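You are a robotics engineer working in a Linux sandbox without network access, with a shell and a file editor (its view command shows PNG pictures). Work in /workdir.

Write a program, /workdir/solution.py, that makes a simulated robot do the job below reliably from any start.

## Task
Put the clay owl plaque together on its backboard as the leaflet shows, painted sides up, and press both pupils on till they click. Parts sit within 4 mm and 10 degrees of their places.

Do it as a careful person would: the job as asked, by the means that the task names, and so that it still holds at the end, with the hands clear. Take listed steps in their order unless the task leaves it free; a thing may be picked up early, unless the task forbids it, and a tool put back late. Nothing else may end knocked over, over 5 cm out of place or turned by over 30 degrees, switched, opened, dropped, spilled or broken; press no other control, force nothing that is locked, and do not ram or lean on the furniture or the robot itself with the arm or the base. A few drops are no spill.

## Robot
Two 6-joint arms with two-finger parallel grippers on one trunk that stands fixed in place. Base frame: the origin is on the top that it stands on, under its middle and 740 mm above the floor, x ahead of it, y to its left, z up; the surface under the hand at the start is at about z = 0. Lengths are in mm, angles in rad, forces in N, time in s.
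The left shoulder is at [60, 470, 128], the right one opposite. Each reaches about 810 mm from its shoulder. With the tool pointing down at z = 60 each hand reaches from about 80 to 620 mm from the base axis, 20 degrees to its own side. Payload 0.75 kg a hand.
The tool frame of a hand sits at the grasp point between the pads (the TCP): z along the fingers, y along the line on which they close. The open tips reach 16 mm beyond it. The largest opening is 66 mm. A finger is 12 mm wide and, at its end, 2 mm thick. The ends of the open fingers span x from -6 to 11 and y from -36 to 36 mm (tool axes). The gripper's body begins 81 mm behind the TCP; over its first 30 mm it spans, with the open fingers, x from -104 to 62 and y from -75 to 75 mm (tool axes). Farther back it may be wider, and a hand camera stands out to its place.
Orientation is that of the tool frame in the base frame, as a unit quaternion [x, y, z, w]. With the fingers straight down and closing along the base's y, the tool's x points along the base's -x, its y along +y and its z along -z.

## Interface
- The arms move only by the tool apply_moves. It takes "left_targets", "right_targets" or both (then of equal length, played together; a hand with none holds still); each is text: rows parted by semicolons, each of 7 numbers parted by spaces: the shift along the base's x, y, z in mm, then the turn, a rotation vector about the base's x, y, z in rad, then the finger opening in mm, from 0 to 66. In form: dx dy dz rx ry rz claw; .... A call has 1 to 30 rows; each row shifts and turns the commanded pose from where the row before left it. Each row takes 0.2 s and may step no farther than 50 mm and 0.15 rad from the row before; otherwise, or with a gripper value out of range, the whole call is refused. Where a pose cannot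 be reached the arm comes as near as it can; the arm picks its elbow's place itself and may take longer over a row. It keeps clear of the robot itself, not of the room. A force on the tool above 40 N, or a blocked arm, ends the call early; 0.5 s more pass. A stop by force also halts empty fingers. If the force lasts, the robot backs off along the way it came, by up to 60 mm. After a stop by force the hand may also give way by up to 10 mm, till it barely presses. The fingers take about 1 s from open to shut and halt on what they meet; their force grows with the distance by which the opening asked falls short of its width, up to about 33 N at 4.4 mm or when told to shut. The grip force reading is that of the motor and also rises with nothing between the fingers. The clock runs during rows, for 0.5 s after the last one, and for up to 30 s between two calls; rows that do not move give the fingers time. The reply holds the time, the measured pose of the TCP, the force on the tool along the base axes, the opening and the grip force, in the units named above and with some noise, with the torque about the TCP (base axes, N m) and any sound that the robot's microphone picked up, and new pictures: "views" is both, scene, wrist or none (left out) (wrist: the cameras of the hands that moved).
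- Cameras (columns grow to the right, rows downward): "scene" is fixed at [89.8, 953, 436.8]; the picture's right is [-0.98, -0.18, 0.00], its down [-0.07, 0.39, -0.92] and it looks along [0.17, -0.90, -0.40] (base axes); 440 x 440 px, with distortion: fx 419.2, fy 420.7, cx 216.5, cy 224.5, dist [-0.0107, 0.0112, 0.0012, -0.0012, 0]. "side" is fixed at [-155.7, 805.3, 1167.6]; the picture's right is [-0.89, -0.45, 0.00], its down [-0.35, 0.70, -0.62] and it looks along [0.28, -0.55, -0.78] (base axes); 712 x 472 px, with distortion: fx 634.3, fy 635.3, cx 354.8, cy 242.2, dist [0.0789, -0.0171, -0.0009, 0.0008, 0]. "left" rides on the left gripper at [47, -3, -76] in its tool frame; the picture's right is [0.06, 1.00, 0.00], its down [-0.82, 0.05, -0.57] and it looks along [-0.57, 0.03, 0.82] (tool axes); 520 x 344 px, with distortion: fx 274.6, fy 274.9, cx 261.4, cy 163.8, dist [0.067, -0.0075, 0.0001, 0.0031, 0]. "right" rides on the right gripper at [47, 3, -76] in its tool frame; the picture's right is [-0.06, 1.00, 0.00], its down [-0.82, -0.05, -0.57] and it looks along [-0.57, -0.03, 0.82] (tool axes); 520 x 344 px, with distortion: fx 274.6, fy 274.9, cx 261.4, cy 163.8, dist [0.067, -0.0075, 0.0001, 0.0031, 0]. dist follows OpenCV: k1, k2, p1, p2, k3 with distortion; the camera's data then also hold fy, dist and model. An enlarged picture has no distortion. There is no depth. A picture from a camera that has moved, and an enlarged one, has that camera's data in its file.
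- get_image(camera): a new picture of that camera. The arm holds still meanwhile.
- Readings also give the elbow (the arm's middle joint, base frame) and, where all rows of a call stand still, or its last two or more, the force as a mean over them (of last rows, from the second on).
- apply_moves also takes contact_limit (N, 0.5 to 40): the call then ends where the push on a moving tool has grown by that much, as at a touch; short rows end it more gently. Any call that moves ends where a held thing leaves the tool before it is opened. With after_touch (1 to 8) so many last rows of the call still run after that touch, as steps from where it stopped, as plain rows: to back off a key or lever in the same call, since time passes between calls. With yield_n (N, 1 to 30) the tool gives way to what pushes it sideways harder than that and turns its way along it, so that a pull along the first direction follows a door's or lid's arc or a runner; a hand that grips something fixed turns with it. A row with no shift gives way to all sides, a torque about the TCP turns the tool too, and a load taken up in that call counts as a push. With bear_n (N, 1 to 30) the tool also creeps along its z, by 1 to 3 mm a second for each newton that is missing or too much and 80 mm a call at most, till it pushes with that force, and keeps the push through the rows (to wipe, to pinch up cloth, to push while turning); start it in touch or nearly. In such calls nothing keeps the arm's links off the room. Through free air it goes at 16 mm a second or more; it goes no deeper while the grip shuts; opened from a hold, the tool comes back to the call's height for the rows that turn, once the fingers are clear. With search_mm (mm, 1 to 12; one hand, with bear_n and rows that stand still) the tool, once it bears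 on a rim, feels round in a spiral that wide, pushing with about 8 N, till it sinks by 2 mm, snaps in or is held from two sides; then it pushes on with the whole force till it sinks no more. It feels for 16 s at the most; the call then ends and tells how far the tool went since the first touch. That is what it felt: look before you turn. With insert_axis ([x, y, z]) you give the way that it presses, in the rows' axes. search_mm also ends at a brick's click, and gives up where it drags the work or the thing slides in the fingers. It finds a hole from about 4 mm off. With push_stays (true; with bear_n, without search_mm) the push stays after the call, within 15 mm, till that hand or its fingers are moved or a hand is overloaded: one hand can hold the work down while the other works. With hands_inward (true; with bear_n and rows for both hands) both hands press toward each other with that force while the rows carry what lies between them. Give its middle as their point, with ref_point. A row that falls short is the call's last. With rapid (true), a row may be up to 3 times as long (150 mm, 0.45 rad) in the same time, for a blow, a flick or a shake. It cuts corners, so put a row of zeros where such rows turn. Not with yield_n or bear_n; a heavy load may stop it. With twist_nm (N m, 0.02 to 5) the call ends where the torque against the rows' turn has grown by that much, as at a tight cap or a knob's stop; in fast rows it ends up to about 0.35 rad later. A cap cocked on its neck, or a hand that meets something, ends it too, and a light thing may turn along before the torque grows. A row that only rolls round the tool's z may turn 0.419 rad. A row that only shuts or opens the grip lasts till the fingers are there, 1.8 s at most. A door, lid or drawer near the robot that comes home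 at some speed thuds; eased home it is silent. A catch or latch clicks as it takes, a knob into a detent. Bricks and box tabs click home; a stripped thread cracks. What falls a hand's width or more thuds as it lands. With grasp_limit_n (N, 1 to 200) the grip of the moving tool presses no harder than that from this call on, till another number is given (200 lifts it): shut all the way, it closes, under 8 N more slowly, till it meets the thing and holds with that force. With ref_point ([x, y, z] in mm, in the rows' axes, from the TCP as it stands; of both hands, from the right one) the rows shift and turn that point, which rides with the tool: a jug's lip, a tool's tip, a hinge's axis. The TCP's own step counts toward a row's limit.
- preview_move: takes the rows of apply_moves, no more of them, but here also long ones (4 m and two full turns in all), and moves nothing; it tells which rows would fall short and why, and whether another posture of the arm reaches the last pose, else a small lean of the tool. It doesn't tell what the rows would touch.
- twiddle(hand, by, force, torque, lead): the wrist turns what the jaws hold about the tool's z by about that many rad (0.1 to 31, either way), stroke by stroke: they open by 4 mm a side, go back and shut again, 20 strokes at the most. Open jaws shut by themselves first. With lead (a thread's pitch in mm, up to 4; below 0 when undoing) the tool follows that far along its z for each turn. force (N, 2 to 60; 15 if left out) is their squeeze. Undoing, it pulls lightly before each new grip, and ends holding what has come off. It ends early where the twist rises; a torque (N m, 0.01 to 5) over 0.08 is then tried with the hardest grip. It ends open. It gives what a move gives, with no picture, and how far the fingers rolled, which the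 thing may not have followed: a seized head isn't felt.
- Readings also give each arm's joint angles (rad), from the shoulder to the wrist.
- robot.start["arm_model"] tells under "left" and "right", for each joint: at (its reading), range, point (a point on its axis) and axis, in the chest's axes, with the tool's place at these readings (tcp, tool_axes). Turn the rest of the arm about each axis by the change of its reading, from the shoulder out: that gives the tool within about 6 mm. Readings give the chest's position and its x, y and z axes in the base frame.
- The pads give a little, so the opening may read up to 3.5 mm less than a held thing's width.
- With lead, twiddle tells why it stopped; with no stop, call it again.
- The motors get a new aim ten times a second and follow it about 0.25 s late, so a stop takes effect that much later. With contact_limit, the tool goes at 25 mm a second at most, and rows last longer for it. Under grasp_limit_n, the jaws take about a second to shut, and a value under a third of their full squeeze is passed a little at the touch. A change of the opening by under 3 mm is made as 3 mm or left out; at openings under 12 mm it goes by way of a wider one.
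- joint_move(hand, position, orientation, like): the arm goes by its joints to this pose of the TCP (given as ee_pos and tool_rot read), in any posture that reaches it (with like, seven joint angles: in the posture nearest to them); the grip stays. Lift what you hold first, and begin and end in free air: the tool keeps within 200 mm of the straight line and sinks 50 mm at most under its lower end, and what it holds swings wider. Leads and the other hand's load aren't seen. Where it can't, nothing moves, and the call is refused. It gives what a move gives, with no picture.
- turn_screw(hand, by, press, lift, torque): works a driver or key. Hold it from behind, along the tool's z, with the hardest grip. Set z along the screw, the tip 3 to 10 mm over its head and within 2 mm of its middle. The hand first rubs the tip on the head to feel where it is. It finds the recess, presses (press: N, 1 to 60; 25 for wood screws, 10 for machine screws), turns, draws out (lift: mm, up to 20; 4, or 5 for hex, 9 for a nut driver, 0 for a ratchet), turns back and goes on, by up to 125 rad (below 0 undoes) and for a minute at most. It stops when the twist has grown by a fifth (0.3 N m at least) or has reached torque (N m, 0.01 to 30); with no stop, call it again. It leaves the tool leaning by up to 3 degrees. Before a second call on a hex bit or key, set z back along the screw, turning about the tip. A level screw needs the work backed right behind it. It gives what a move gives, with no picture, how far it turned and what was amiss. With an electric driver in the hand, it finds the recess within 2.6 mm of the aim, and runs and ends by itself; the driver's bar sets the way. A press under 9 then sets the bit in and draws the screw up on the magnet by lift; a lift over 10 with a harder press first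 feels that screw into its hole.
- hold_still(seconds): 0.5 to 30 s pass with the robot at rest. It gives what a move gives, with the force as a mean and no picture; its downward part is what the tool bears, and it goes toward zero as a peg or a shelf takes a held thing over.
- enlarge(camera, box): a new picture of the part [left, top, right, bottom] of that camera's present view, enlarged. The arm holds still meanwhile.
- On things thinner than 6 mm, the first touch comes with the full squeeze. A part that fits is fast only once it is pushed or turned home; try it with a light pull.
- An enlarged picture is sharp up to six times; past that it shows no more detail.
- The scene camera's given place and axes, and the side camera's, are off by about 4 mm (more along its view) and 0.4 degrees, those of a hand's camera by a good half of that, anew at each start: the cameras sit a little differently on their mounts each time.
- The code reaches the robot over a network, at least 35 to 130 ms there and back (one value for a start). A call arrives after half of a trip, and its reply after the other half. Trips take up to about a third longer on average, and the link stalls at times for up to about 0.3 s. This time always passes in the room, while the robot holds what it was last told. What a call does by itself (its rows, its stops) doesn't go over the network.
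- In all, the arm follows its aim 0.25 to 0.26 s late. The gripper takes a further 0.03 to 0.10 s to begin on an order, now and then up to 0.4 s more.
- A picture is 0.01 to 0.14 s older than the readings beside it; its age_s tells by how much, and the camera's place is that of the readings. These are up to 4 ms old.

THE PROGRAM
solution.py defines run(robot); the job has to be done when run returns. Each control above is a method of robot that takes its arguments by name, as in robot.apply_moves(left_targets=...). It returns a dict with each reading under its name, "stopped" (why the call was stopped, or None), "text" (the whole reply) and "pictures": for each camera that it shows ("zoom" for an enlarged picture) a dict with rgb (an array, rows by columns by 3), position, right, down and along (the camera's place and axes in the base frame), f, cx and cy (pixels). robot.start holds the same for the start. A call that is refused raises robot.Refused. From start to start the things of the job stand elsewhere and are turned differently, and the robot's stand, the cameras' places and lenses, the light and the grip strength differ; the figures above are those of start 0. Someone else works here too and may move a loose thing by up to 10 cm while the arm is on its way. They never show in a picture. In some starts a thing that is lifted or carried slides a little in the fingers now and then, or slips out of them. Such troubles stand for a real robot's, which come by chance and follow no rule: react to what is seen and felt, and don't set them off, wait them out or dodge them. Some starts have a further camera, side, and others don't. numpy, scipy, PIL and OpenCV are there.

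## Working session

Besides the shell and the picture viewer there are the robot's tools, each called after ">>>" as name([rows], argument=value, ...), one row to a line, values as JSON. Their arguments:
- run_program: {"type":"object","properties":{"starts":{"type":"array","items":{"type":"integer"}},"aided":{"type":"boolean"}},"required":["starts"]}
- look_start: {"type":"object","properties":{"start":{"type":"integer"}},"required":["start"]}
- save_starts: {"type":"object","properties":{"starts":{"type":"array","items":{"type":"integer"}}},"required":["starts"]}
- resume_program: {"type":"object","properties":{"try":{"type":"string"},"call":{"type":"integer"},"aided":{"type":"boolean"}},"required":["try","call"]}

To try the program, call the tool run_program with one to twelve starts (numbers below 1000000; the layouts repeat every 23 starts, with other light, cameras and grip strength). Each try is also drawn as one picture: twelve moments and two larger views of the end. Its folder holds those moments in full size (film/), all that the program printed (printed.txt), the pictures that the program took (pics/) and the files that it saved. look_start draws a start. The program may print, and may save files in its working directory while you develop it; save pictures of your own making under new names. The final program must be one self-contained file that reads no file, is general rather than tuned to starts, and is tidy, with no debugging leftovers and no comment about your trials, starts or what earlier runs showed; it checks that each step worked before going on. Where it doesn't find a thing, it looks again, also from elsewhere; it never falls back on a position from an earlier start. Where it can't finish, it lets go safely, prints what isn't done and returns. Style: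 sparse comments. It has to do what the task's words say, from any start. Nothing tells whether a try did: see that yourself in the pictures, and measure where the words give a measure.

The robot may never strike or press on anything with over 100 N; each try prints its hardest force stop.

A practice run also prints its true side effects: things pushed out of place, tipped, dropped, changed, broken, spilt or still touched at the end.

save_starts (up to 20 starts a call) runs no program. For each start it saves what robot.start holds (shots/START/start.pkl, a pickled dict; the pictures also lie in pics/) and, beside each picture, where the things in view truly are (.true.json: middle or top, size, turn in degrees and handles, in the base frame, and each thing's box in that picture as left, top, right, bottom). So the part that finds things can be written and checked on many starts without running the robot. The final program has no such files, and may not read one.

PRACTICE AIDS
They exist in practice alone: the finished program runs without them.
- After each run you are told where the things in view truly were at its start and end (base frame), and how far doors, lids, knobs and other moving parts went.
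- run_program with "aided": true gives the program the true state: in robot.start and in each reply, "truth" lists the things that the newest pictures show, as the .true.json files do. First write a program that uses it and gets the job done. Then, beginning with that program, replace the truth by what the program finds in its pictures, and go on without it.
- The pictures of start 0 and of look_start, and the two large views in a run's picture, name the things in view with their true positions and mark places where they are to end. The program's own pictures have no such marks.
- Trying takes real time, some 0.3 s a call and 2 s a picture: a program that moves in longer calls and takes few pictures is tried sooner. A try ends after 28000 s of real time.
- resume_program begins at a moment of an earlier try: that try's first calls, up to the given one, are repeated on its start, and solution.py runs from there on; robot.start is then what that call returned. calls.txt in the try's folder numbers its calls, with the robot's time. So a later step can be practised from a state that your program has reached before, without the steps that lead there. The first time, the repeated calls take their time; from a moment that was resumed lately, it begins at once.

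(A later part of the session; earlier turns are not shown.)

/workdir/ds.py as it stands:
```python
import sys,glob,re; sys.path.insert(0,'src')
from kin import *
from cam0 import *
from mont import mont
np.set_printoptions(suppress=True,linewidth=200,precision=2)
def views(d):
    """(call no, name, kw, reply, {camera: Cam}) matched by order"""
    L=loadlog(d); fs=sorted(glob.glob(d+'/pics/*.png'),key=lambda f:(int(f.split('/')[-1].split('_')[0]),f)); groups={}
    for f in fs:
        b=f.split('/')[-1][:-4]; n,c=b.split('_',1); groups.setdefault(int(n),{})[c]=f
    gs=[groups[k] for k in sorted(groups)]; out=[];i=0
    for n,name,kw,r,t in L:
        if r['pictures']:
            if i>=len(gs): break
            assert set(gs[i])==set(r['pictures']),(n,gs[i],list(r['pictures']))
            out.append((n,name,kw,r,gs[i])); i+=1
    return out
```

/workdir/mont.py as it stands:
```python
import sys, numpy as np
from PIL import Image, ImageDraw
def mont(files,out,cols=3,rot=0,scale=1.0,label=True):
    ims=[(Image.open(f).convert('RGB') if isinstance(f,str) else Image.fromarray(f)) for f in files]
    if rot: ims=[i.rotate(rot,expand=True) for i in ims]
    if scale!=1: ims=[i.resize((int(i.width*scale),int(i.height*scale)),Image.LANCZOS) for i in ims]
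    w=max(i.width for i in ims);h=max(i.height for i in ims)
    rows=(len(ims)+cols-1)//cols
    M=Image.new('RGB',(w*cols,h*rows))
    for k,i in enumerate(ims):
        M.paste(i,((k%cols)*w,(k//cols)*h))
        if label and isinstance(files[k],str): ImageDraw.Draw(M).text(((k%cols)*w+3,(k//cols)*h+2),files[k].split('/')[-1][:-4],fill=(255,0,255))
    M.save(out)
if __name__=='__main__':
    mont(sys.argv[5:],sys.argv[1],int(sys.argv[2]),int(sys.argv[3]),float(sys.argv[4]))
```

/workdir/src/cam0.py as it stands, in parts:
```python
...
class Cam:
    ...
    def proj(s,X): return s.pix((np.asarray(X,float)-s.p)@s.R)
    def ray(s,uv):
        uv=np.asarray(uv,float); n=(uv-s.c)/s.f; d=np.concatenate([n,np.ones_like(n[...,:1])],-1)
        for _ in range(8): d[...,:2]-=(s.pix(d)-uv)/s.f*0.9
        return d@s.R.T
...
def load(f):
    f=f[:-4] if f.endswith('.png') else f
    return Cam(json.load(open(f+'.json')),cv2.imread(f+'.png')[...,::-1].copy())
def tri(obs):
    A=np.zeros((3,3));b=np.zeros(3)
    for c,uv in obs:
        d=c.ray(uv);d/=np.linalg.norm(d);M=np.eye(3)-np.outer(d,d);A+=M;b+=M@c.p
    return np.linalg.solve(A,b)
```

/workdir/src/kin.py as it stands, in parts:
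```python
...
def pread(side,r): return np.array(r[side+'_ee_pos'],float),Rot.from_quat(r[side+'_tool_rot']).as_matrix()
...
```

View /workdir/tmp/a.png

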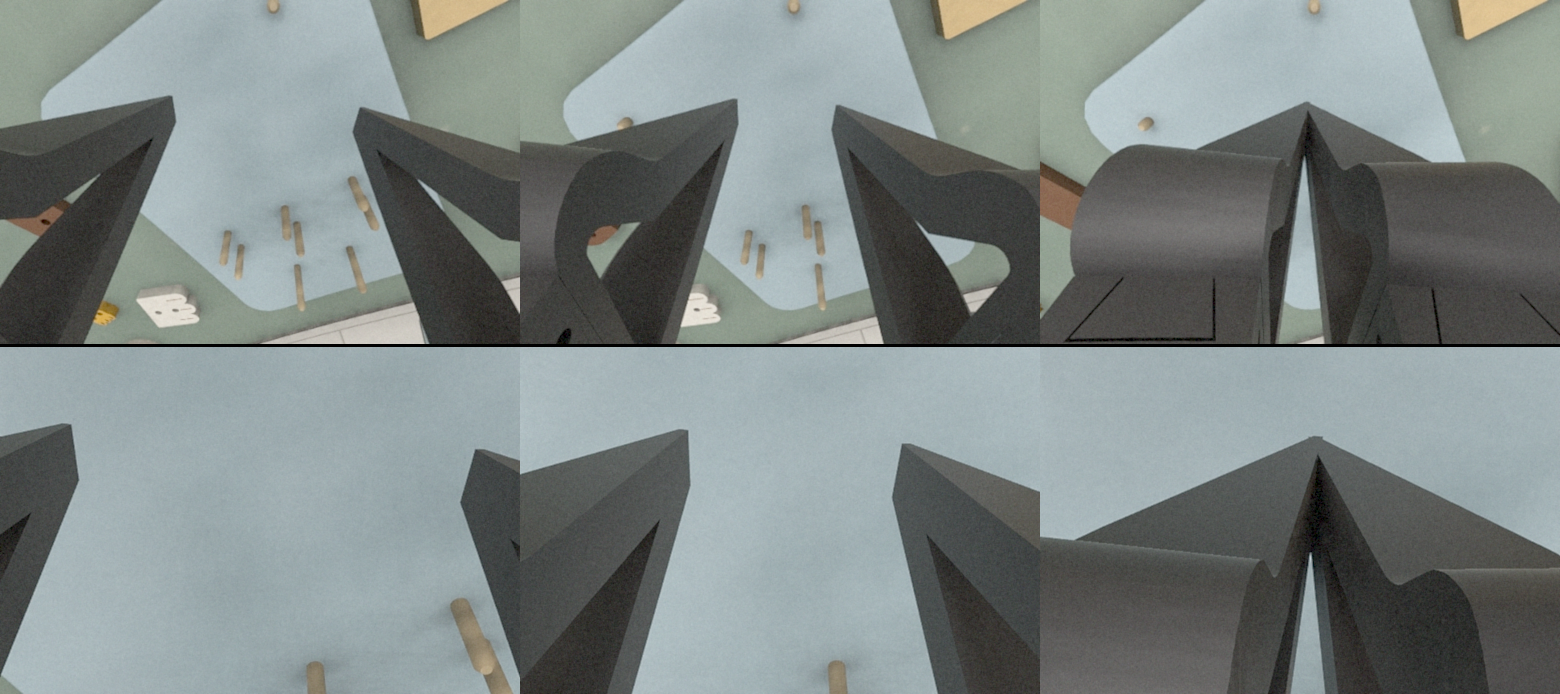

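View /workdir/tmp/b.png

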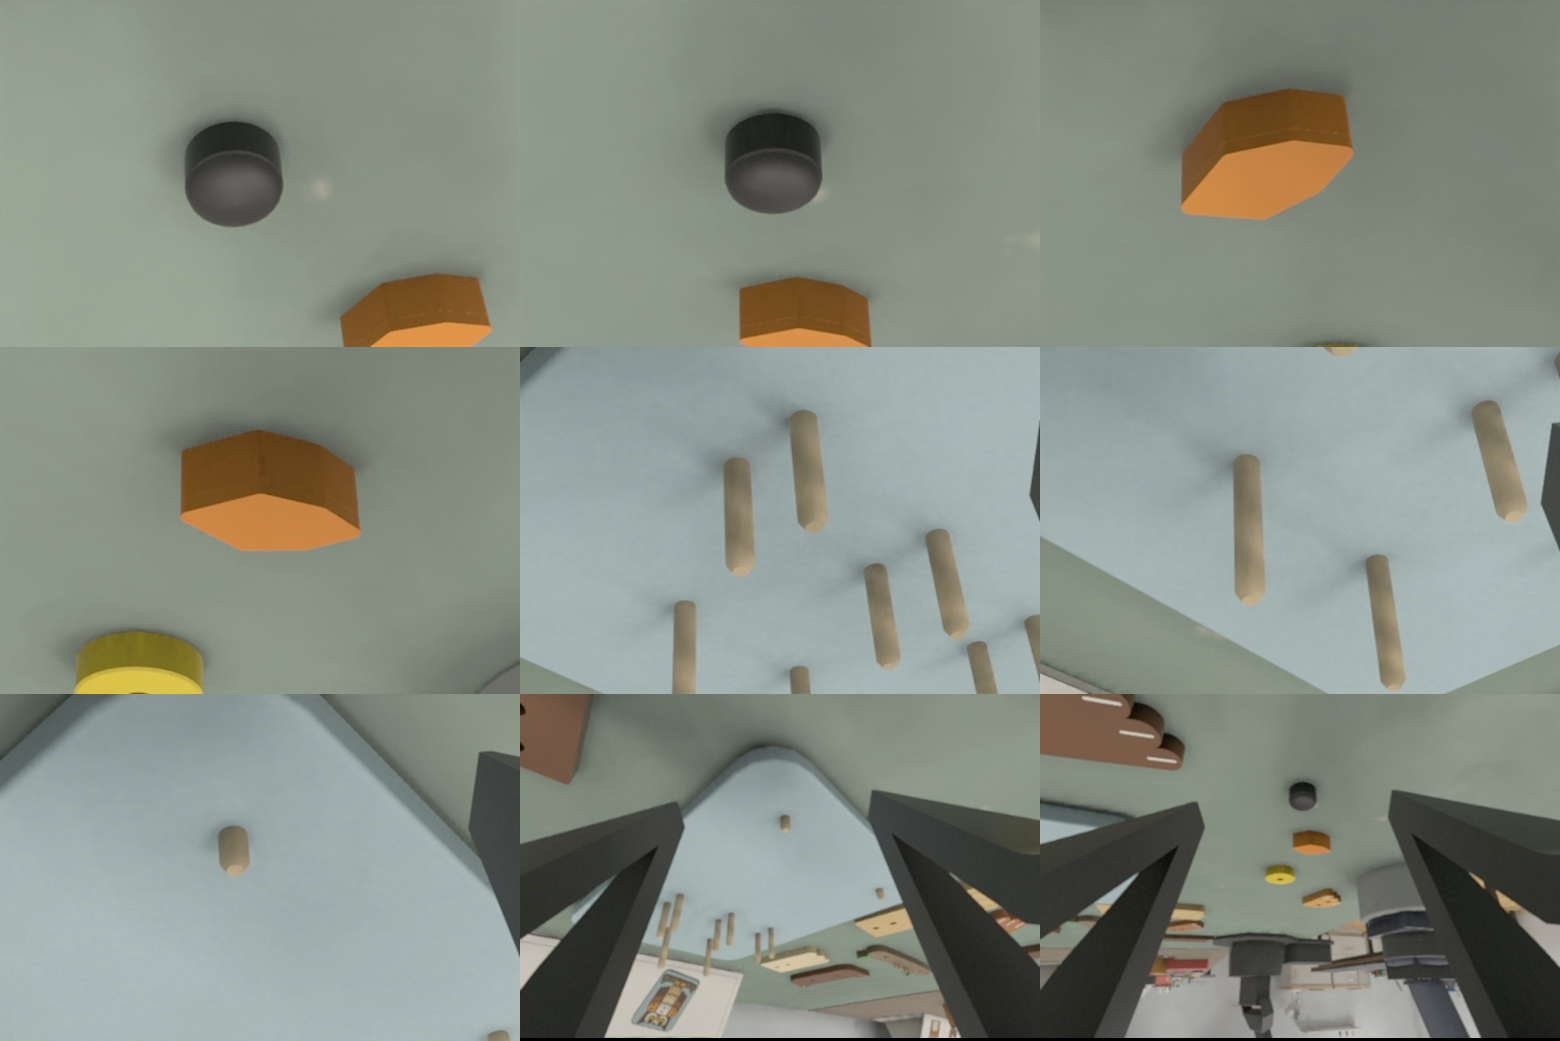

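```bash
cd /workdir; python3 - <<'EOF'
from ds import *
V=views('runs/007_start0')
ims=[]
def toolcam(i,side):
    n,_,_,r,g=V[i];c=load(list(g.values())[0]);p,R=pread(side,r);c.p=R.T@(c.p-p);c.R=R.T@c.R;return c
for i,w in((1,66),(3,50),(5,35),(7,20)):
    c=toolcam(i,'left')
    if i==1: print(c.p,c.R.round(4))
    im=np.clip(255*(c.rgb/255.)**0.55,0,255).astype('u1')
    im=cv2.resize(im,None,fx=1.5,fy=1.5,interpolation=cv2.INTER_CUBIC);ims.append(im)
mont(ims,'tmp/a.png',2)
ims=[]
for i,w,sg in((1,66,-1),(1,66,1),(5,35,-1),(5,35,1)):
    c=toolcam(i,'left');c.rgb=np.clip(255*(c.rgb/255.)**0.55,0,255).astype('u1')
    X,Z=np.meshgrid(np.arange(-50,60,.2),np.arange(-80,30,.2))
    uv=c.proj(np.stack([X,0*X+sg*w/2,Z],-1)).astype('f4');im=cv2.remap(c.rgb,uv[...,0],uv[...,1],cv2.INTER_CUBIC);o=im.copy()
    for k in range(0,550,50): cv2.line(o,(k,0),(k,550),(255,0,0) if k==250 else (255,255,255));cv2.line(o,(0,k),(550,k),(255,0,0) if k==400 else (255,255,255))
    ims.append((im*.7+o*.3).astype('u1'))
mont(ims,'tmp/b.png',2)
c=toolcam(11,'right');print(c.p,c.R.round(4))
EOF
```

```text
[ 47.    -3.42 -75.52] [[ 0.06 -0.82 -0.58]
 [ 1.    0.05  0.03]
 [ 0.   -0.58  0.82]]
[ 46.84   2.75 -76.6 ] [[-0.06 -0.82 -0.58]
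 [ 1.   -0.05 -0.04]
 [ 0.   -0.58  0.82]]
```

View /workdir/tmp/a.png

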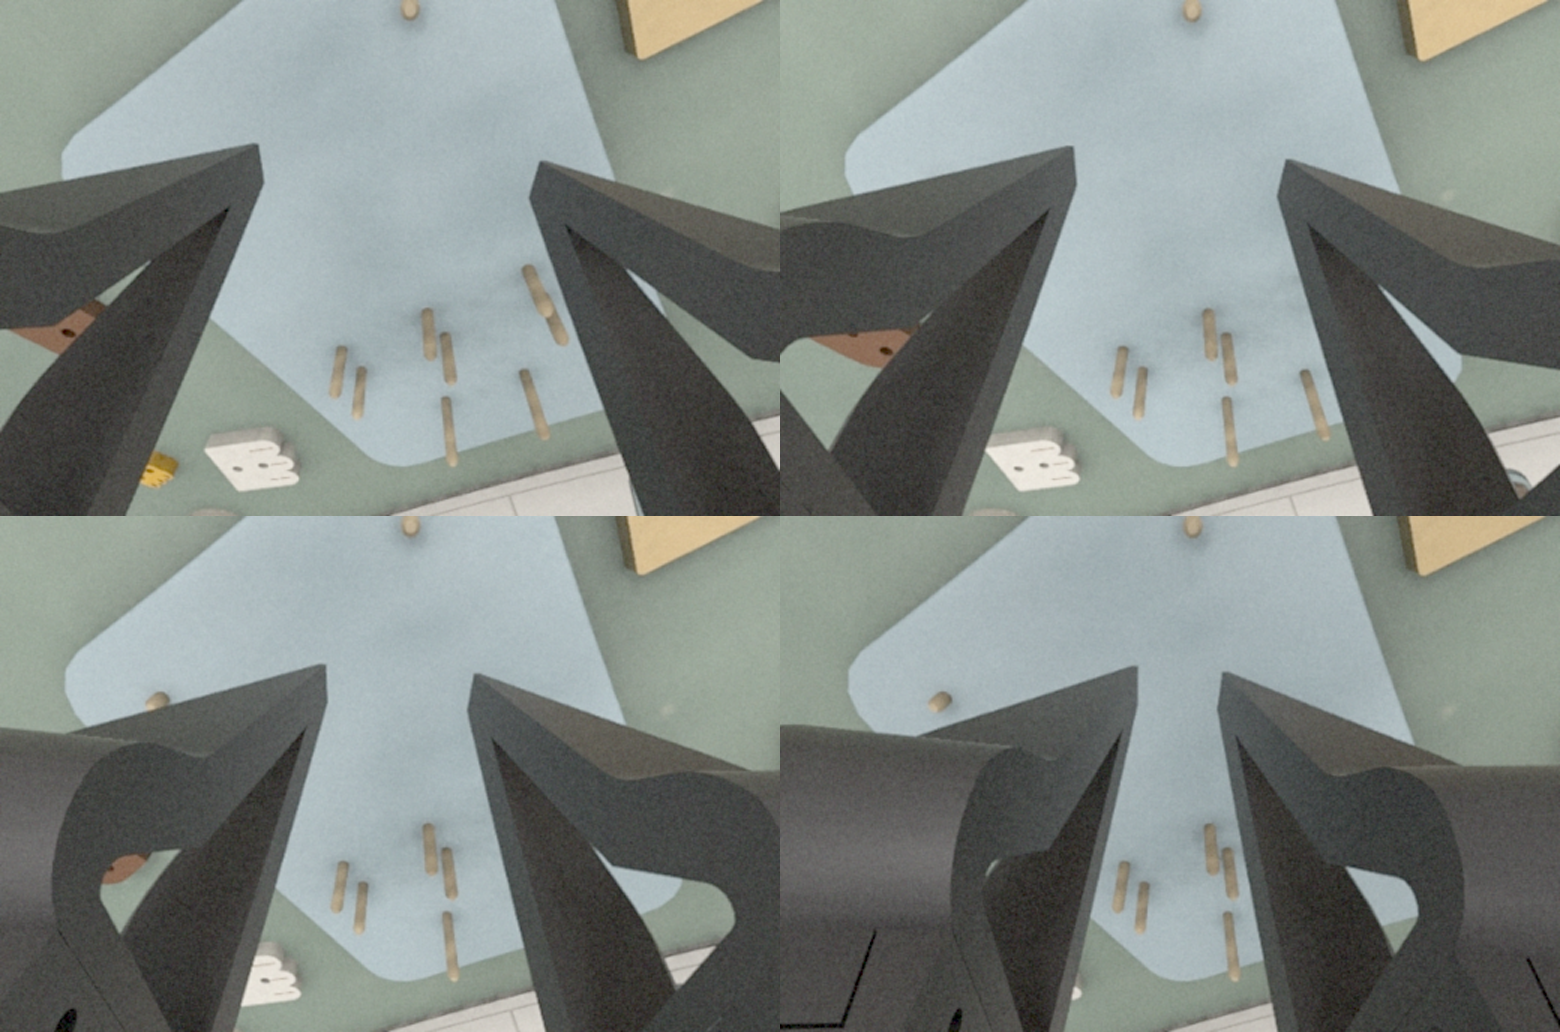

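View /workdir/tmp/b.png

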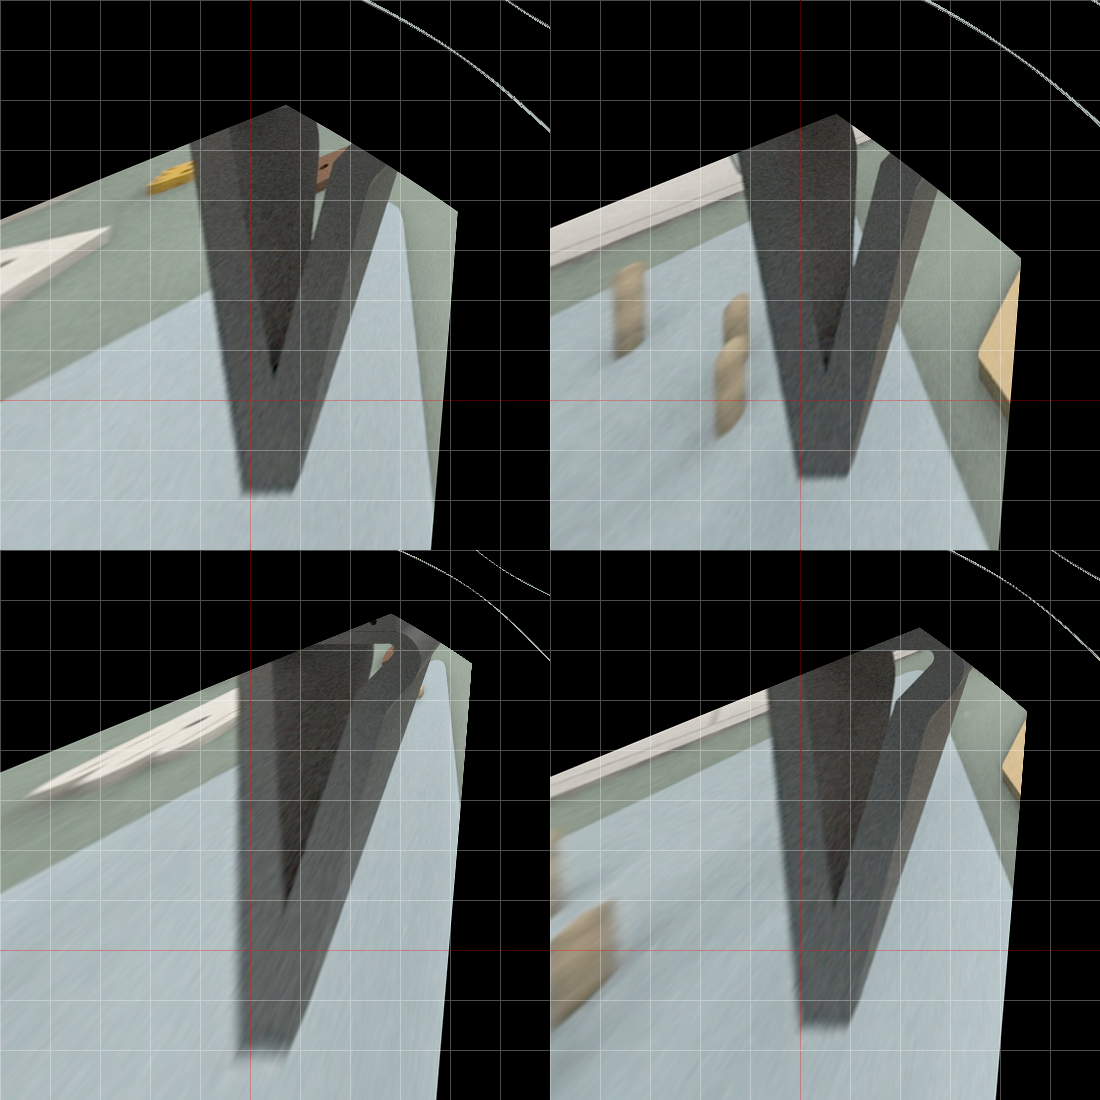

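```bash
cd /workdir; python3 - <<'EOF'
from ds import *
V=views('runs/007_start0')
def toolcam(i,side):
    n,_,_,r,g=V[i];c=load(list(g.values())[0]);p,R=pread(side,r);c.p=R.T@(c.p-p);c.R=R.T@c.R;return c
W={66:1,50:3,35:5,20:7,0:9}
def T(sg,obs,sc=1.5):
    o=[]
    for w,uv in obs.items():
        c=toolcam(W[w],'left');c.p=c.p-[0,sg*w/2,0];o.append((c,(np.array(uv)+.5)/(1.5 if w else 1)-.5))
    X=tri(o);return X,[np.round(c.proj(X)-uv,1).tolist() for c,uv in o]
print('L tip+',*T(-1,{66:(258,145),50:(293,147),35:(326,148),20:(357,150)}))
print('L tip-',*T(-1,{66:(263,183),50:(297,184),35:(327,186),20:(357,189)}))
print('L apex',*T(-1,{66:(229,209),50:(269,209),35:(305,211),20:(339,215)}))
print('L knee',*T(-1,{66:(55,233),50:(140,237),35:(205,242),20:(275,245)}))
print('L knuck',*T(-1,{50:(50,222),35:(145,227),20:(232,231)}))
print('R tip+',*T(1,{66:(541,161),50:(507,159),35:(475,158),20:(444,156)}))
print('R tip-',*T(1,{66:(530,198),50:(498,197),35:(468,195),20:(438,193)}))
print('R apex',*T(1,{66:(566,226),50:(528,224),35:(492,222),20:(457,220)}))
print('R knee',*T(1,{66:(765,270),50:(692,267),35:(622,264),20:(556,261)}))
print('R knuck',*T(1,{35:(688,256),20:(606,252),0:(326,162)}))
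print('R inner',*T(1,{66:(752,357),50:(680,353),35:(612,349),20:(550,345)}))
# lines: intersect the planes of an edge seen at two openings
def line(sg,obs):
    N=[];D=[]
    for w,(a,b) in obs.items():
        c=toolcam(W[w],'left');c.p=c.p-[0,sg*w/2,0];f=lambda uv:c.ray((np.array(uv)+.5)/(1.5 if w else 1)-.5)
        n=np.cross(f(a),f(b));n/=np.linalg.norm(n);N.append(n);D.append(n@c.p)
    N=np.array(N);D=np.array(D)
    return [(z,np.linalg.lstsq(N[:,:2],D-N[:,2]*z,rcond=None)[0].round(1).tolist()) for z in(16,0,-20,-45)]
print('L far inner',line(-1,{66:((263,183),(122,515)),50:((297,184),(185,515)),35:((327,186),(238,515)),20:((357,189),(292,515))}))
print('R far inner',line(1,{66:((530,198),(645,515)),50:((498,197),(585,515)),35:((468,195),(537,515)),20:((438,193),(486,515))}))
print('L near outer',line(-1,{66:((255,144),(0,192)),50:((290,146),(0,210)),35:((323,148),(75,215)),20:((354,150),(140,220))}))
print('R near outer',line(1,{66:((544,161),(779,224)),50:((510,159),(779,245)),35:((478,158),(745,255)),20:((447,156),(682,250))}))
EOF
```

```text
L tip+ [ 8.78  0.36 17.42] [[0.2, -0.6], [0.0, -0.1], [-0.6, 0.4], [0.4, 0.3]]
L tip- [-0.85  0.46 16.97] [[0.3, -0.4], [-0.4, 0.7], [-0.2, 0.3], [0.3, -0.6]]
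L apex [ 1.24 -2.19  0.7 ] [[0.5, -1.0], [-0.4, 1.0], [-0.6, 0.8], [0.6, -0.8]]
L knee [ 19.44  -5.32 -36.89] [[2.0, -0.1], [-3.1, 1.0], [0.7, -0.5], [0.5, -0.3]]
L knuck [ 25.78  -6.86 -43.94] [[0.8, 0.4], [-1.2, -0.4], [0.5, 0.0]]
R tip+ [ 8.97  0.65 16.26] [[-0.2, -0.5], [0.2, 0.4], [0.2, -0.1], [-0.2, 0.2]]
R tip- [-0.63  0.48 15.82] [[-0.0, -0.4], [0.2, -0.2], [-0.0, 0.1], [-0.1, 0.4]]
R apex [ 2.37  2.47 -1.5 ] [[-0.1, -0.7], [0.2, 0.1], [0.2, 0.2], [-0.2, 0.4]]
R knee [ 19.71   6.3  -37.83] [[-0.4, -0.5], [0.0, 0.6], [0.8, 0.0], [-0.5, -0.1]]
R knuck [ 26.17   6.43 -44.79] [[1.5, -1.0], [-1.9, -0.8], [0.5, 1.7]]
R inner [ 10.62   6.67 -42.16] [[-1.1, -1.3], [0.4, 0.4], [1.5, 0.3], [-1.0, 0.5]]
L far inner [(16, [-1.2, 0.4]), (0, [-5.8, -0.7]), (-20, [-11.7, -2.1]), (-45, [-18.9, -3.9])]
R far inner [(16, [-0.9, 0.6]), (0, [-5.3, 1.3]), (-20, [-10.9, 2.2]), (-45, [-17.8, 3.3])]
L near outer [(16, [9.0, -1.4]), (0, [12.6, -7.6]), (-20, [17.0, -15.3]), (-45, [22.6, -24.9])]
R near outer [(16, [8.6, 2.9]), (0, [12.7, 7.2]), (-20, [17.8, 12.6]), (-45, [24.1, 19.3])]
```

```bash
cd /workdir; cat > src/a_geo.py <<'EOF'
import cv2
import numpy as np
from scipy.ndimage import gaussian_filter1d
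from scipy.spatial import ConvexHull
from scipy.spatial.transform import Rotation

PI = np.pi
DEG = PI / 180
UP = np.array([0.0, 0.0, 1.0])
norm = np.linalg.norm


# ---------------------------------------------------------------- poses

def rot(vector):
    return cv2.Rodrigues(np.asarray(vector, float))[0]


def rotvec(R):
    return Rotation.from_matrix(R[:3, :3]).as_rotvec()


def rot_z(a):
    c, s = np.cos(a), np.sin(a)
    return np.array([[c, -s, 0], [s, c, 0], [0, 0, 1.0]])


def rot_y(a):
    c, s = np.cos(a), np.sin(a)
    return np.array([[c, 0, s], [0, 1.0, 0], [-s, 0, c]])


def pose(p=(0, 0, 0), R=np.eye(3)):
    T = np.eye(4)
    T[:3, :3], T[:3, 3] = R, p
    return T


def flat(x, y, yaw=0.0, z=0.0):
    return pose((x, y, z), rot_z(yaw))


def inv(T):
    return pose(-T[:3, :3].T @ T[:3, 3], T[:3, :3].T)


def apply(T, points):
    return np.asarray(points, float) @ T[:3, :3].T + T[:3, 3]


def nudged(T, step):
    """T shifted by step[:3] and turned about its own origin by step[3:], in the outer axes."""
    return pose(T[:3, 3] + step[:3], rot(step[3:]) @ T[:3, :3])


def between(A, B):
    return np.r_[B[:3, 3] - A[:3, 3], rotvec(B[:3, :3] @ A[:3, :3].T)]


def raised(T, dz):
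    return pose(dz * UP) @ T


def yaw_of(T):
    return np.arctan2(T[1, 0] - T[0, 1], T[0, 0] + T[1, 1])


def lean_of(T):
    return np.arccos(np.clip(T[2, 2], -1, 1))


def wrap(a):
    return (a + PI) % (2 * PI) - PI


def unit(v):
    return v / np.maximum(norm(v, axis=-1, keepdims=True), 1e-9)


def spread(shift, height, lean, yaw):
    """Standard deviations of a pose, from mm and degrees."""
    return np.array([shift, shift, height, lean * DEG, lean * DEG, yaw * DEG])

EOF
cat > src/b_model.py <<'EOF'

# ---------------------------------------------------------------- models

class Model:
    """A rigid thing made of convex parts: (corners, colour, brightness of the side faces)."""

    def __init__(self, parts, step=1.0):
        self.parts, samples, first = [], [], 0
        for corners, colour, shade in parts:
            hull = ConvexHull(corners)
            middle = (corners.min(0) + corners.max(0)) / 2
            planes = np.unique(hull.equations.round(6), axis=0)
            self.parts.append((planes, middle, norm(corners - middle, axis=1).max(), np.array(colour, float), shade))
            normals = hull.equations[:, :3]
            for f, k in zip(*np.nonzero(hull.neighbors > np.arange(len(normals))[:, None])):
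                g = hull.neighbors[f, k]
                if normals[f] @ normals[g] < 0.99999:
                    a, b = np.delete(hull.simplices[f], k)
                    n = max(1, round(norm(corners[a] - corners[b]) / step))
                    samples += [(first + a, first + b, (i + 0.5) / n, *normals[f], *normals[g]) for i in range(n)]
            first += len(corners)
        samples = np.array(samples)
        self.corners = np.vstack([p[0] for p in parts])
        self.ends, self.along = samples[:, :2].astype(int), samples[:, 2:3]
        a, b = self.corners[self.ends.T]
        self.points, self.tangents = a + self.along * (b - a), unit(b - a)
        self.faces = samples[:, 3:6], samples[:, 6:9]
        self.sharp = np.sum(self.faces[0] * self.faces[1], 1) < 0.5
        self.middle = (self.corners.min(0) + self.corners.max(0)) / 2
        self.radius = norm(self.corners - self.middle, axis=1).max()
        self.convex = [p[0] for p in parts]


def rim(x, y, r, z, n=None):
    n = n or (1 if r == 0 else 8 if r < 1.2 else 16 if r < 4.3 else 32)
    a = np.arange(n) * 2 * PI / n
    return np.c_[x + r * np.cos(a), y + r * np.sin(a), np.full(n, float(z))]


def slab(circles, colour, top=10.0, bottom=0.0, shade=0.5, n=None):
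    """The upright prism round some circles (x, y, radius)."""
    return np.vstack([rim(*c, z, n) for c in circles for z in (bottom, top)]), colour, shade


def both_sides(circles):
    return [(s * x, y, r) for x, y, r in circles for s in ((1, -1) if x else (1,))]


def mirrored(parts):
    return [(corners * (-1, 1, 1), colour, shade) for corners, colour, shade in parts]

EOF
cat > src/c_vision.py <<'EOF'

# ---------------------------------------------------------------- seeing

def tone(rgb):
    """Colour as brightness (at half weight) and two hues; a camera's gain and cast only shift these."""
    r, g, b = np.moveaxis(np.log(np.asarray(rgb, np.float32) + 8), -1, 0)
    return np.stack([(r + 2 * g + b) / 8, r - g, 0.7 * (b - g)], -1)


def lookup(image, uv):
    uv = np.asarray(uv, np.float32)
    grid = uv.reshape(len(uv), -1, 2)
    values = cv2.remap(image, grid[..., 0], grid[..., 1], cv2.INTER_LINEAR, borderMode=cv2.BORDER_REPLICATE)
    return values.reshape(uv.shape[:-1] + image.shape[2:])


class Picture:
    def __init__(self, data):
        self.rgb = np.asarray(data["rgb"], np.float32)
        self.size = np.array(self.rgb.shape[1::-1])
        self.f = np.array([data["f"], data.get("fy", data["f"])], float)
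        self.centre = np.array([data["cx"], data["cy"]], float)
        self.dist = np.array(data.get("dist", [0] * 5), float)
        u, _, v = np.linalg.svd(np.array([data["right"], data["down"], data["along"]], float).T)
        self.T = pose(data["position"], u @ v)
        self.tones = tone(cv2.GaussianBlur(self.rgb, (0, 0), 0.7))

    def pixels(self, local):
        xy = np.clip(local[..., :2] / np.maximum(local[..., 2:], 1e-3), -1.6, 1.6)
        x, y = xy[..., 0], xy[..., 1]
        r2 = x * x + y * y
        k1, k2, p1, p2, _ = self.dist
        g = 1 + r2 * (k1 + r2 * k2)
        bent = np.stack([x * g + 2 * p1 * x * y + p2 * (r2 + 2 * x * x),
                         y * g + p1 * (r2 + 2 * y * y) + 2 * p2 * x * y], -1)
        return bent * self.f + self.centre

    def rays(self, uv):
        d = np.concatenate([(uv - self.centre) / self.f, np.ones(uv.shape[:-1] + (1,))], -1)
        for _ in range(4 if self.dist.any() else 0):
            d[..., :2] -= 0.92 * (self.pixels(d) - uv) / self.f
        return unit(d)

    def holds(self, uv, margin=0):
        return np.all((uv >= margin) & (uv <= self.size - 1 - margin), -1)


class Body:
    """A model at a pose. With a spread it is fitted; a carried one has its pose in the camera's frame."""

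    def __init__(self, model, T, sigma=None, carried=False, measured=True):
        self.model, self.T, self.prior, self.sigma = model, T, T, sigma
        self.carried, self.measured = carried, measured
        self.edges, self.support, self.error = 0, 0.0, sigma

    def local(self, camera):
        return self.T if self.carried else inv(camera) @ self.T


def cast(bodies, camera, rays):
    """Distance, body index (-1 for the table) and colour of what the camera's rays meet first."""
    down = rays @ camera[2, :3]
    depth = np.where(down < -1e-3, -camera[2, 3] / np.minimum(down, -1e-3), 1e6) + 20
    owner = np.full(len(rays), -1)
    colour = np.tile(np.array(TABLE, float), (len(rays), 1))

    def near(directions, middle, radius):
        distance = norm(middle)
        if distance <= radius:
            return np.arange(len(directions))
        return np.nonzero(directions @ middle > np.sqrt(distance ** 2 - radius ** 2))[0]

    for index, body in enumerate(bodies):
        L = body.local(camera)
        some = near(rays, apply(L, body.model.middle), body.model.radius)
        if not len(some):
            continue
        origin, directions = inv(L)[:3, 3], rays[some] @ L[:3, :3]
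        for planes, middle, radius, paint, shade in body.model.parts:
            few = near(directions, middle - origin, radius)
            if not len(few):
                continue
            slope = directions[few] @ planes[:, :3].T + 1e-12
            t = -(planes[:, :3] @ origin + planes[:, 3]) / slope
            entering = np.where(slope < 0, t, -1e9)
            enter, leave = entering.max(1), np.where(slope > 0, t, 1e9).min(1)
            hit = (enter < leave) & (enter > 0) & (enter < depth[some[few]] - 1e-3)
            ids = some[few[hit]]
            depth[ids], owner[ids] = enter[hit], index
            colour[ids] = paint * np.where(planes[entering[hit].argmax(1), 2:3] > 0.7, 1.0, shade)
    return depth, owner, colour


class Edges:
    """The bodies' edges that a picture should show, and where it does show them."""

    def __init__(self, picture, bodies, camera, most=260):
        self.picture, self.bodies = picture, bodies
        rows = [np.zeros((0, 8))]
        for index, body in enumerate(bodies):
            if body.measured:
                m, L = body.model, body.local(camera)
                sight = inv(L)[:3, 3] - m.points
                front = [np.sum(sight * n, 1) > 0 for n in m.faces]
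                ids = np.nonzero((front[0] != front[1]) | (front[0] & m.sharp))[0]
                X = apply(L, m.points[ids])
                uv = picture.pixels(X)
                tangent = picture.pixels(X + 0.1 * m.tangents[ids] @ L[:3, :3].T) - uv
                good = np.nonzero(picture.holds(uv, 5) & (X[:, 2] > 20) & (norm(tangent, axis=1) > 0.02))[0]
                cell = max(2.5, 10 * norm(tangent[good], axis=1).sum() / (2 * most))
                good = good[np.unique((uv[good] // cell) @ (1, 4096), return_index=True)[1]]
                rows.append(np.c_[np.full(len(good), index), ids[good], uv[good],
                                  unit(tangent[good]) @ [[0, 1], [-1, 0]], norm(X[good], axis=1), X[good, 2]])
        rows = np.vstack(rows)
        probes = rows[:, None, 2:4] + np.array([-2.6, -0.6, 0, 0.6, 2.6])[:, None] * rows[:, None, 4:6]
        depth, owner, colour = cast(bodies, camera, picture.rays(probes.reshape(-1, 2)))
        depth, owner, shades = depth.reshape(-1, 5), owner.reshape(-1, 5), tone(colour).reshape(-1, 5, 3)
        contrast = shades[:, 3] - shades[:, 1]
        blind = np.array([not b.measured for b in bodies] + [False])
        keep = ((depth[:, 2] > rows[:, 6] - 0.4) & (norm(contrast, axis=1) > 0.09) & ~blind[owner].any(1)
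                & (norm(shades[:, [0, 4]] - shades[:, [1, 3]], axis=2).max(1) < 0.04)
                & (owner[:, [1, 3]] == rows[:, :1]).any(1))
        rows = rows[keep]
        self.body, self.sample = rows[:, :2].astype(int).T
        self.uv, self.normal, self.contrast = rows[:, 2:4], rows[:, 4:6], contrast[keep]
        self.points = np.array([bodies[b].model.points[s] for b, s in zip(self.body, self.sample)]).reshape(-1, 3)
        self.target, self.found = self.uv.copy(), np.zeros(len(rows), bool)

    def response(self, ids, uv):
        across = 1.6 * self.normal[ids, None]
        step = lookup(self.picture.tones, uv + across) - lookup(self.picture.tones, uv - across)
        contrast = self.contrast[ids, None]
        along = np.sum(step * contrast, -1) / np.sum(contrast ** 2, -1)
        return along * np.clip(along * norm(contrast, axis=-1) / (norm(step, axis=-1) + 0.01), 0, 1) ** 2

    def best_shift(self, ids, reach):
        """The shift in the picture that lays these edges best on the picture's."""
        if len(ids) < 10:
            return np.zeros(2)
        ids = ids[::len(ids) // 300 + 1]
        steps = np.arange(-reach, reach + 0.1, 2.0)
        shifts = np.stack(np.meshgrid(steps, steps), -1).reshape(-1, 2)
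        score = np.clip(self.response(ids, self.uv[ids, None] + shifts), 0, 0.7).mean(0)
        score = cv2.GaussianBlur(score.reshape(len(steps), -1), (0, 0), 0.8).ravel()
        return shifts[np.argmax(score * (1 - 0.1 * np.sum(shifts ** 2, 1) / reach ** 2))]

    def search(self, reach, shift=0.0):
        if not len(self.uv):
            return
        ids = np.arange(len(self.uv))
        steps = np.arange(-reach - 0.5, reach + 0.6, 0.5)
        start, normal = (self.uv + shift)[:, None], self.normal[:, None]
        sideways = [k * normal @ [[0, 1], [-1, 0]] for k in (-1, 0, 1)]
        r = gaussian_filter1d(sum(self.response(ids, start + steps[:, None] * normal + s) for s in sideways) / 3, 1, 1)
        peak = (r[:, 1:-1] >= r[:, :-2]) & (r[:, 1:-1] > r[:, 2:]) & (r[:, 1:-1] > 0.22)
        score = peak * np.minimum(r[:, 1:-1], 0.8) * np.exp(-0.7 * (steps[1:-1] / reach) ** 2)
        start = start + steps[1 + score.argmax(1), None, None] * normal
        fine = np.arange(-3.5, 3.6, 0.5)
        line = sum(lookup(self.picture.rgb, start + fine[:, None] * normal + s) for s in sideways)
        weights = (line[:, 11] - line[:, 3]) / (line[:, 11] + line[:, 3] + 60)
        slope = gaussian_filter1d(np.sum(line * weights[:, None], -1), 1.4, 1, order=1, mode="nearest")
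        k = 4 + slope[:, 4:11].argmax(1)
        a, b, c = (slope[ids, k + j] for j in (-1, 0, 1))
        offset = fine[k] + 0.25 * (a - c) / np.minimum(a - 2 * b + c, -1e-6)
        self.found = (score.max(1) > 0) & (b >= a) & (b >= c)
        self.target = start[:, 0] + np.clip(offset, -2, 2)[:, None] * self.normal

    def misfit(self, camera):
        """Distances in pixels from the found edges, their gradients and the points, in the camera's frame."""
        frames = np.array([b.local(camera) for b in self.bodies])[self.body]
        X = np.einsum("nij,nj->ni", frames[:, :3, :3], self.points) + frames[:, :3, 3]
        gradient = self.normal * self.picture.f / X[:, 2:]
        gradient = np.c_[gradient, -np.sum(gradient * X[:, :2], 1) / X[:, 2]]
        return np.sum((self.picture.pixels(X) - self.target) * self.normal, 1), gradient, X


def fit(pictures, eye, bodies, reaches=(8, 4, 2.5), sweep=0, lens=np.eye(4)):
    """Fits the eye (a body without a model; the camera is at eye.T @ lens) and the bodies to the pictures."""
    free = [b for b in [eye] + bodies if b.sigma is not None]
    column = {b: 6 * i for i, b in enumerate(free)}
    stiffness = np.concatenate([b.sigma for b in free]) ** -2.0
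    for reach in reaches:
        sets = [Edges(p, bodies, eye.T @ lens) for p in pictures]
        for edges in sets:
            shift = np.zeros((len(edges.uv), 2))
            if sweep:
                group = np.array([i if b.carried or b.sigma is not None and b.sigma[0] > 3 else -1
                                  for i, b in enumerate(bodies)])[edges.body]
                for g in np.unique(group):
                    shift[group == g] = edges.best_shift(np.nonzero(group == g)[0], sweep)
            edges.search(reach, shift)
        for width in ([sweep] if sweep else []) + [reach, reach / 2, reach / 3, reach / 4, reach / 5]:
            camera = eye.T @ lens
            H = np.diag(stiffness)
            pull = stiffness * np.concatenate([between(b.T, b.prior) for b in free])
            for edges in sets:
                r, gradient, X = edges.misfit(camera)
                J = np.zeros((len(r), len(pull)))
                for index in np.unique(edges.body):
                    body, ids = bodies[index], edges.body == index
                    g, P = gradient[ids], X[ids]
                    if not body.carried:
                        g, P = g @ camera[:3, :3].T, apply(camera, P)
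                    for b, sign in ((body, 1),) if body.carried else ((body, 1), (eye, -1)):
                        if b in column:
                            J[ids, column[b]:column[b] + 6] = sign * np.c_[g, np.cross(P - b.T[:3, 3], g)]
                weight = edges.found / (1 + (r / width) ** 2) ** 2 / max(0.6, width) ** 2
                H += J.T @ (J * weight[:, None])
                pull -= J.T @ (weight * r)
            step = np.linalg.solve(H, pull)
            for b in free:
                b.T = nudged(b.T, step[column[b]:column[b] + 6])
        sweep = 0
    errors = np.sqrt(np.diag(np.linalg.inv(H)))
    for b in free:
        b.error = errors[column[b]:column[b] + 6]
    owners = np.concatenate([e.body for e in sets])
    close = np.concatenate([e.found & (abs(e.misfit(eye.T @ lens)[0]) < 1.0) for e in sets])
    for index, b in enumerate(bodies):
        b.edges = np.sum(owners == index)
        b.support = np.sum(close[owners == index]) / max(b.edges, 1)
    eye.edges, eye.support = len(owners), np.sum(close) / max(len(owners), 1)
    return sets

EOF
cat > shapes0.py <<'EOF'
# parametric shapes for calibration
P0=dict(hr=3.5,hs=9.5,hr2=2.9,
 w_top=21.5,w_in=20,w_out=20,w_R=21,w_r=1.5,w_sr=6.8,w_l1=88.5,w_l2=58.5,w_l3=29.8,w_d1=6.2,w_d2=12.8,
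 b_w=28,b_w3=27.7,b_top=21.5,b_r=2,b_sr=9.6,b_l1=107.5,b_l2=69.5,b_l3=30.5,b_d=3.2,
 eye=24,h_top=28.5,h_bot=29.5,h_bx=42,h_br=19,h_ex=65,h_ey=40.5,h_er=2,h_cx=38,h_sx=61,h_sy=-12,
 f_R=24.5,f_tip=31.3,f_tr=1.3,f_kx=12,f_ky=16,f_top=10.8,f_p1=12,f_p2=22,f_pt=19,sp_r=2.4,sp_tr=1.2,sp_c=2.3,
 br=58,r_x0=-78,r_y0=0.5,r_r0=13,r_x1=-25,r_y1=-1,r_r1=13,r_x2=25,r_y2=-1,r_r2=13,r_x3=78,r_y3=2.5,r_r3=13,
 l_x=-73,l_y=21,l_a=2.2,m_x=74,m_y=23,m_a=0.95,l_l=11.5,l_w=6.5,l_h=9.9,r_p1=12,r_p2=24,r_py=3,r_pt=19,
 t_w=12,t_top=6,t_r=3,t_bot=4,t_x=8.3,t_y=7,t_l=9,t_ww=4.3,t_m=7,t_h=6,
 k_top=14,k_tr=1.2,k_x1=7,k_y1=3,k_x2=5.3,k_y2=-7,k_bot=14,k_h=13,
 e_R=15,e_c=0.5,p_R=8.5,p_h=10.5,p_r1=6.5,p_h1=12.7,p_r2=3.2,p_h2=13.7,
 B_w=97,B_l=132,B_r=24,B_h=10,B_x=52,B_y=28,B_ey=84,B_by=-98,B_t1=39,B_t2=39,B_te=51,B_tb=19,g_r=3,g_tr=1.5,g_c=3)
TABLE=(92,108,90); WOOD=(135,115,85); HOLE=(22,20,18)
def peg(x,y,top,r,tr,c,z0): return np.vstack([rim(x,y,r,z0,16),rim(x,y,r,top-c,16),rim(x,y,tr,top,16)]),WOOD,1.0
def hole(x,y,r,top=10): return slab([(x,y,r)],HOLE,top+.02,top-2,1.0,16)
def oval(x,y,a,l,w,colour,top=10.):
    t=np.arange(20)*PI/10;P=np.c_[l*np.cos(t),w*np.sin(t),0*t]@rot_z(a).T+(x,y,0)
    return np.vstack([P,P+(0,0,top)]),colour,0.5
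def build(P):
    from types import SimpleNamespace as NS
    p=NS(**P);S={}
    two=[hole(0,s*p.hs,p.hr) for s in(1,-1)]
    for nm,L,col in(('long',p.w_l1,(88,58,46)),('medium',p.w_l2,(130,74,48)),('short',p.w_l3,(175,110,50))):
        ends=[(p.w_in-p.w_sr,-L+p.w_sr),((p.w_in-p.w_out)/2,-L+p.w_d1+p.w_sr),(-p.w_out+p.w_sr,-L+p.w_d2+p.w_sr)]
        y=ends[2][1]
        body=np.vstack([rim(p.w_R-p.w_out,p.w_top-p.w_R,p.w_R,0)[8:17,:2],rim(p.w_in-p.w_r,p.w_top-p.w_r,p.w_r,0,16)[:5,:2],[(p.w_in,y),(-p.w_out,y)]])
        parts=[slab([(x,y,0) for x,y in body],col)]+[slab([(x,e,p.w_sr),(x,y+2,p.w_sr)],col) for x,e in ends]+two
        S[nm+' left wing']=parts;S[nm+' right wing']=mirrored(parts)
    for nm,L,w,col in(('long',p.b_l1,p.b_w,(180,145,88)),('medium',p.b_l2,p.b_w,(195,172,125)),('short',p.b_l3,p.b_w3,(195,186,168))):
        y=-L+p.b_d+p.b_sr
        S[nm+' breast piece']=[slab(both_sides([(w-p.b_r,p.b_top-p.b_r,p.b_r),(w,y,0)]),col,n=None)]+[slab([(x,e,p.b_sr)],col) for x,e in((w-p.b_sr,y),(p.b_sr-w,y),(0,y-p.b_d))]+two
    eyes=[hole(s*p.eye,0,p.hr) for s in(1,-1)];col=(88,56,44)
    ear=[slab([(p.h_ex,p.h_ey,p.h_er),(p.h_cx,p.h_top,0),(p.h_sx,p.h_sy,0)],col)]
    S['owl head']=[slab(both_sides([(p.h_bx,p.h_br-p.h_bot,p.h_br),(p.h_cx+12,p.h_top,0)]),col)]+ear+mirrored(ear)+eyes
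    col=(185,172,150)
    sp=lambda x,y,t:peg(x,y,t,p.sp_r,p.sp_tr,p.sp_c,9)
    S['owl face']=[slab([(s*p.eye,0,p.f_R)],col,n=48) for s in(1,-1)]+[slab(both_sides([(0,-p.f_tip,p.f_tr),(p.f_kx,-p.f_ky,0),(0,p.f_top,p.f_tr)]),col)]+eyes+[sp(0,-p.f_p1,p.f_pt),sp(0,-p.f_p2,p.f_pt)]
    col=(100,78,62);c=[(P[f'r_x{i}'],P[f'r_y{i}'],P[f'r_r{i}']) for i in range(4)]
    S['clay branch']=[slab(c[i:i+2],col) for i in range(3)]+[oval(p.l_x,p.l_y,p.l_a,p.l_l,p.l_w,(62,115,55),p.l_h),oval(p.m_x,p.m_y,p.m_a,p.l_l,p.l_w,(62,115,55),p.l_h)]+[hole(s*p.br,0,p.hr) for s in(1,-1)]+[sp(s*x,p.r_py,p.r_pt) for s in(1,-1) for x in(p.r_p1,p.r_p2)]
    col=(165,112,35)
    S['foot']=[slab(both_sides([(p.t_w-p.t_r,p.t_top-p.t_r,p.t_r),(p.t_w,-p.t_bot,0)]),col)]+[oval(x,-y,PI/2,p.t_l,p.t_ww,col) for x,y in((p.t_x,p.t_y),(-p.t_x,p.t_y),(0,p.t_m))]+[hole(s*p.t_h,0,p.hr2) for s in(1,-1)]
    S['owl beak']=[slab(both_sides([(0,p.k_top,p.k_tr),(p.k_x1,p.k_y1,p.k_tr),(p.k_x2,p.k_y2,p.k_tr),(0,-p.k_bot,p.k_tr)]),(170,88,35),p.k_h,n=16)]
    S['eye ring']=[slab([(0,0,p.e_R)],(185,155,40)),hole(0,0,p.hr)]
    S['pupil']=[(np.vstack([rim(0,0,r,z,32) for r,z in((p.p_R,0),(p.p_R,p.p_h),(p.p_r1,p.p_h1),(p.p_r2,p.p_h2))]),(30,30,29),1.0)]
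    bp=lambda x,y,t:peg(x,y,t,p.g_r,p.g_tr,p.g_c,9)
    S['plaque backboard']=[slab(both_sides([(p.B_w-p.B_r,s*(p.B_l-p.B_r),p.B_r) for s in(1,-1)]),(120,142,152),p.B_h,n=16)]+[bp(x,p.B_y+s*p.hs,t) for x in(-p.B_x,0,p.B_x) for s,t in((1,p.B_t1),(-1,p.B_t2))]+[bp(s*p.eye,p.B_ey,p.B_te) for s in(1,-1)]+[bp(s*p.br,p.B_by,p.B_tb) for s in(1,-1)]
    return S
def finger_parts():
    dark=(35,35,35)
    blade=np.array([(-0.8,0,16.5),(8.9,0,16.5),(-0.8,1.3,16.5),(8.9,1.3,16.5),(-18.3,3.4,-45),(21.5,6,-45),(23.4,22,-45),(-18,22,-45),(-26,5,-72),(-26,26,-72),(10,26,-72),(10,5,-72)])
    t=np.arange(12)*PI/6
    knuckle=np.array([(25+7*np.cos(a),y,-51+7*np.sin(a)) for a in t for y in(6,26)]+[(x,y,-75) for x in(-10,20) for y in(5,28)])
    return [(blade,dark,1.0),(knuckle,dark,1.0)]
EOF
cat > lib.py <<'EOF'
from ds import *
for f in('src/a_geo.py','src/b_model.py','src/c_vision.py','shapes0.py'): exec(compile(open(f).read(),f,'exec'))
import time,pickle
def pic(f):
    d=json.load(open(f[:-4]+'.json'));d['rgb']=cv2.imread(f)[...,::-1];return Picture(d)
def draw(e,camera,sc=2,gam=.7):
    im=cv2.resize((255*(e.picture.rgb/255)**gam).astype('u1'),None,fx=sc,fy=sc,interpolation=cv2.INTER_CUBIC)
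    if len(e.uv):
        r,_,X=e.misfit(camera);uv=e.picture.pixels(X)
        for p,f,x in zip(uv,e.found,r):
            cv2.circle(im,tuple((((p+.5)*sc-.5)*16).astype(int)),14,(0,255,0) if f and abs(x)<1 else (255,0,0),-1,cv2.LINE_AA,4)
    return im
def render(P,bodies,camera,step=1):
    uv=np.stack(np.meshgrid(np.arange(0,P.size[0],step),np.arange(0,P.size[1],step)),-1).astype(float)
    return cast(bodies,camera,P.rays(uv.reshape(-1,2)))[2].reshape(uv.shape[:2]+(3,)).astype('u1')
EOF
cat > t1.py <<'EOF'
from lib import *
t=time.time();M={k:Model(v) for k,v in build(P0).items()};print(time.time()-t,{k:len(m.points) for k,m in M.items()})
FR=Model(finger_parts());FL=Model([(c*(1,-1,1),a,b) for c,a,b in finger_parts()])
V=views('runs/007_start0');ims=[]
for i in(1,5,7):
    n,_,_,r,g=V[i];P=pic(g['left']);tool=pose(*pread('left',r));L=inv(P.T)@tool;w=r['left_grip_width']
    B=[Body(M['plaque backboard'],flat(372,52,-PI/2)),Body(FR,L@pose((0,w/2,0)),carried=True,measured=False),Body(FL,L@pose((0,-w/2,0)),carried=True,measured=False)]
    eye=Body(None,tool,spread(8,8,4,4))
    t=time.time();s=fit([P],eye,B,sweep=24,lens=inv(L));print(time.time()-t,between(tool,eye.T)*[1,1,1,57.3,57.3,57.3],eye.support,eye.edges)
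    ims+=[draw(s[0],eye.T@inv(L),1.5),cv2.resize((render(P,B,eye.T@inv(L))*[.7,.3,.3]+P.rgb*.7).astype('u1'),None,fx=1.5,fy=1.5)]
mont(ims,'tmp/a.png',2)
EOF
python3 t1.py
```

```text
0.21510863304138184 {'long left wing': 2108, 'long right wing': 2108, 'medium left wing': 1988, 'medium right wing': 1988, 'short left wing': 1874, 'short right wing': 1874, 'long breast piece': 2280, 'medium breast piece': 2128, 'short breast piece': 1968, 'owl head': 1708, 'owl face': 2468, 'clay branch': 3868, 'foot': 1240, 'owl beak': 446, 'eye ring': 576, 'pupil': 704, 'plaque backboard': 6960}
0.037253618240356445 [ 2.59 -2.91  0.18 -2.16  1.56 -0.81] 0.781578947368421 380
0.04104781150817871 [ 2.51 -2.84  1.01 -2.37  1.77 -0.69] 0.7230215827338129 278
0.038744211196899414 [-2.78  0.71 -3.05 -4.17  1.   -0.5 ] 0.735632183908046 261
```

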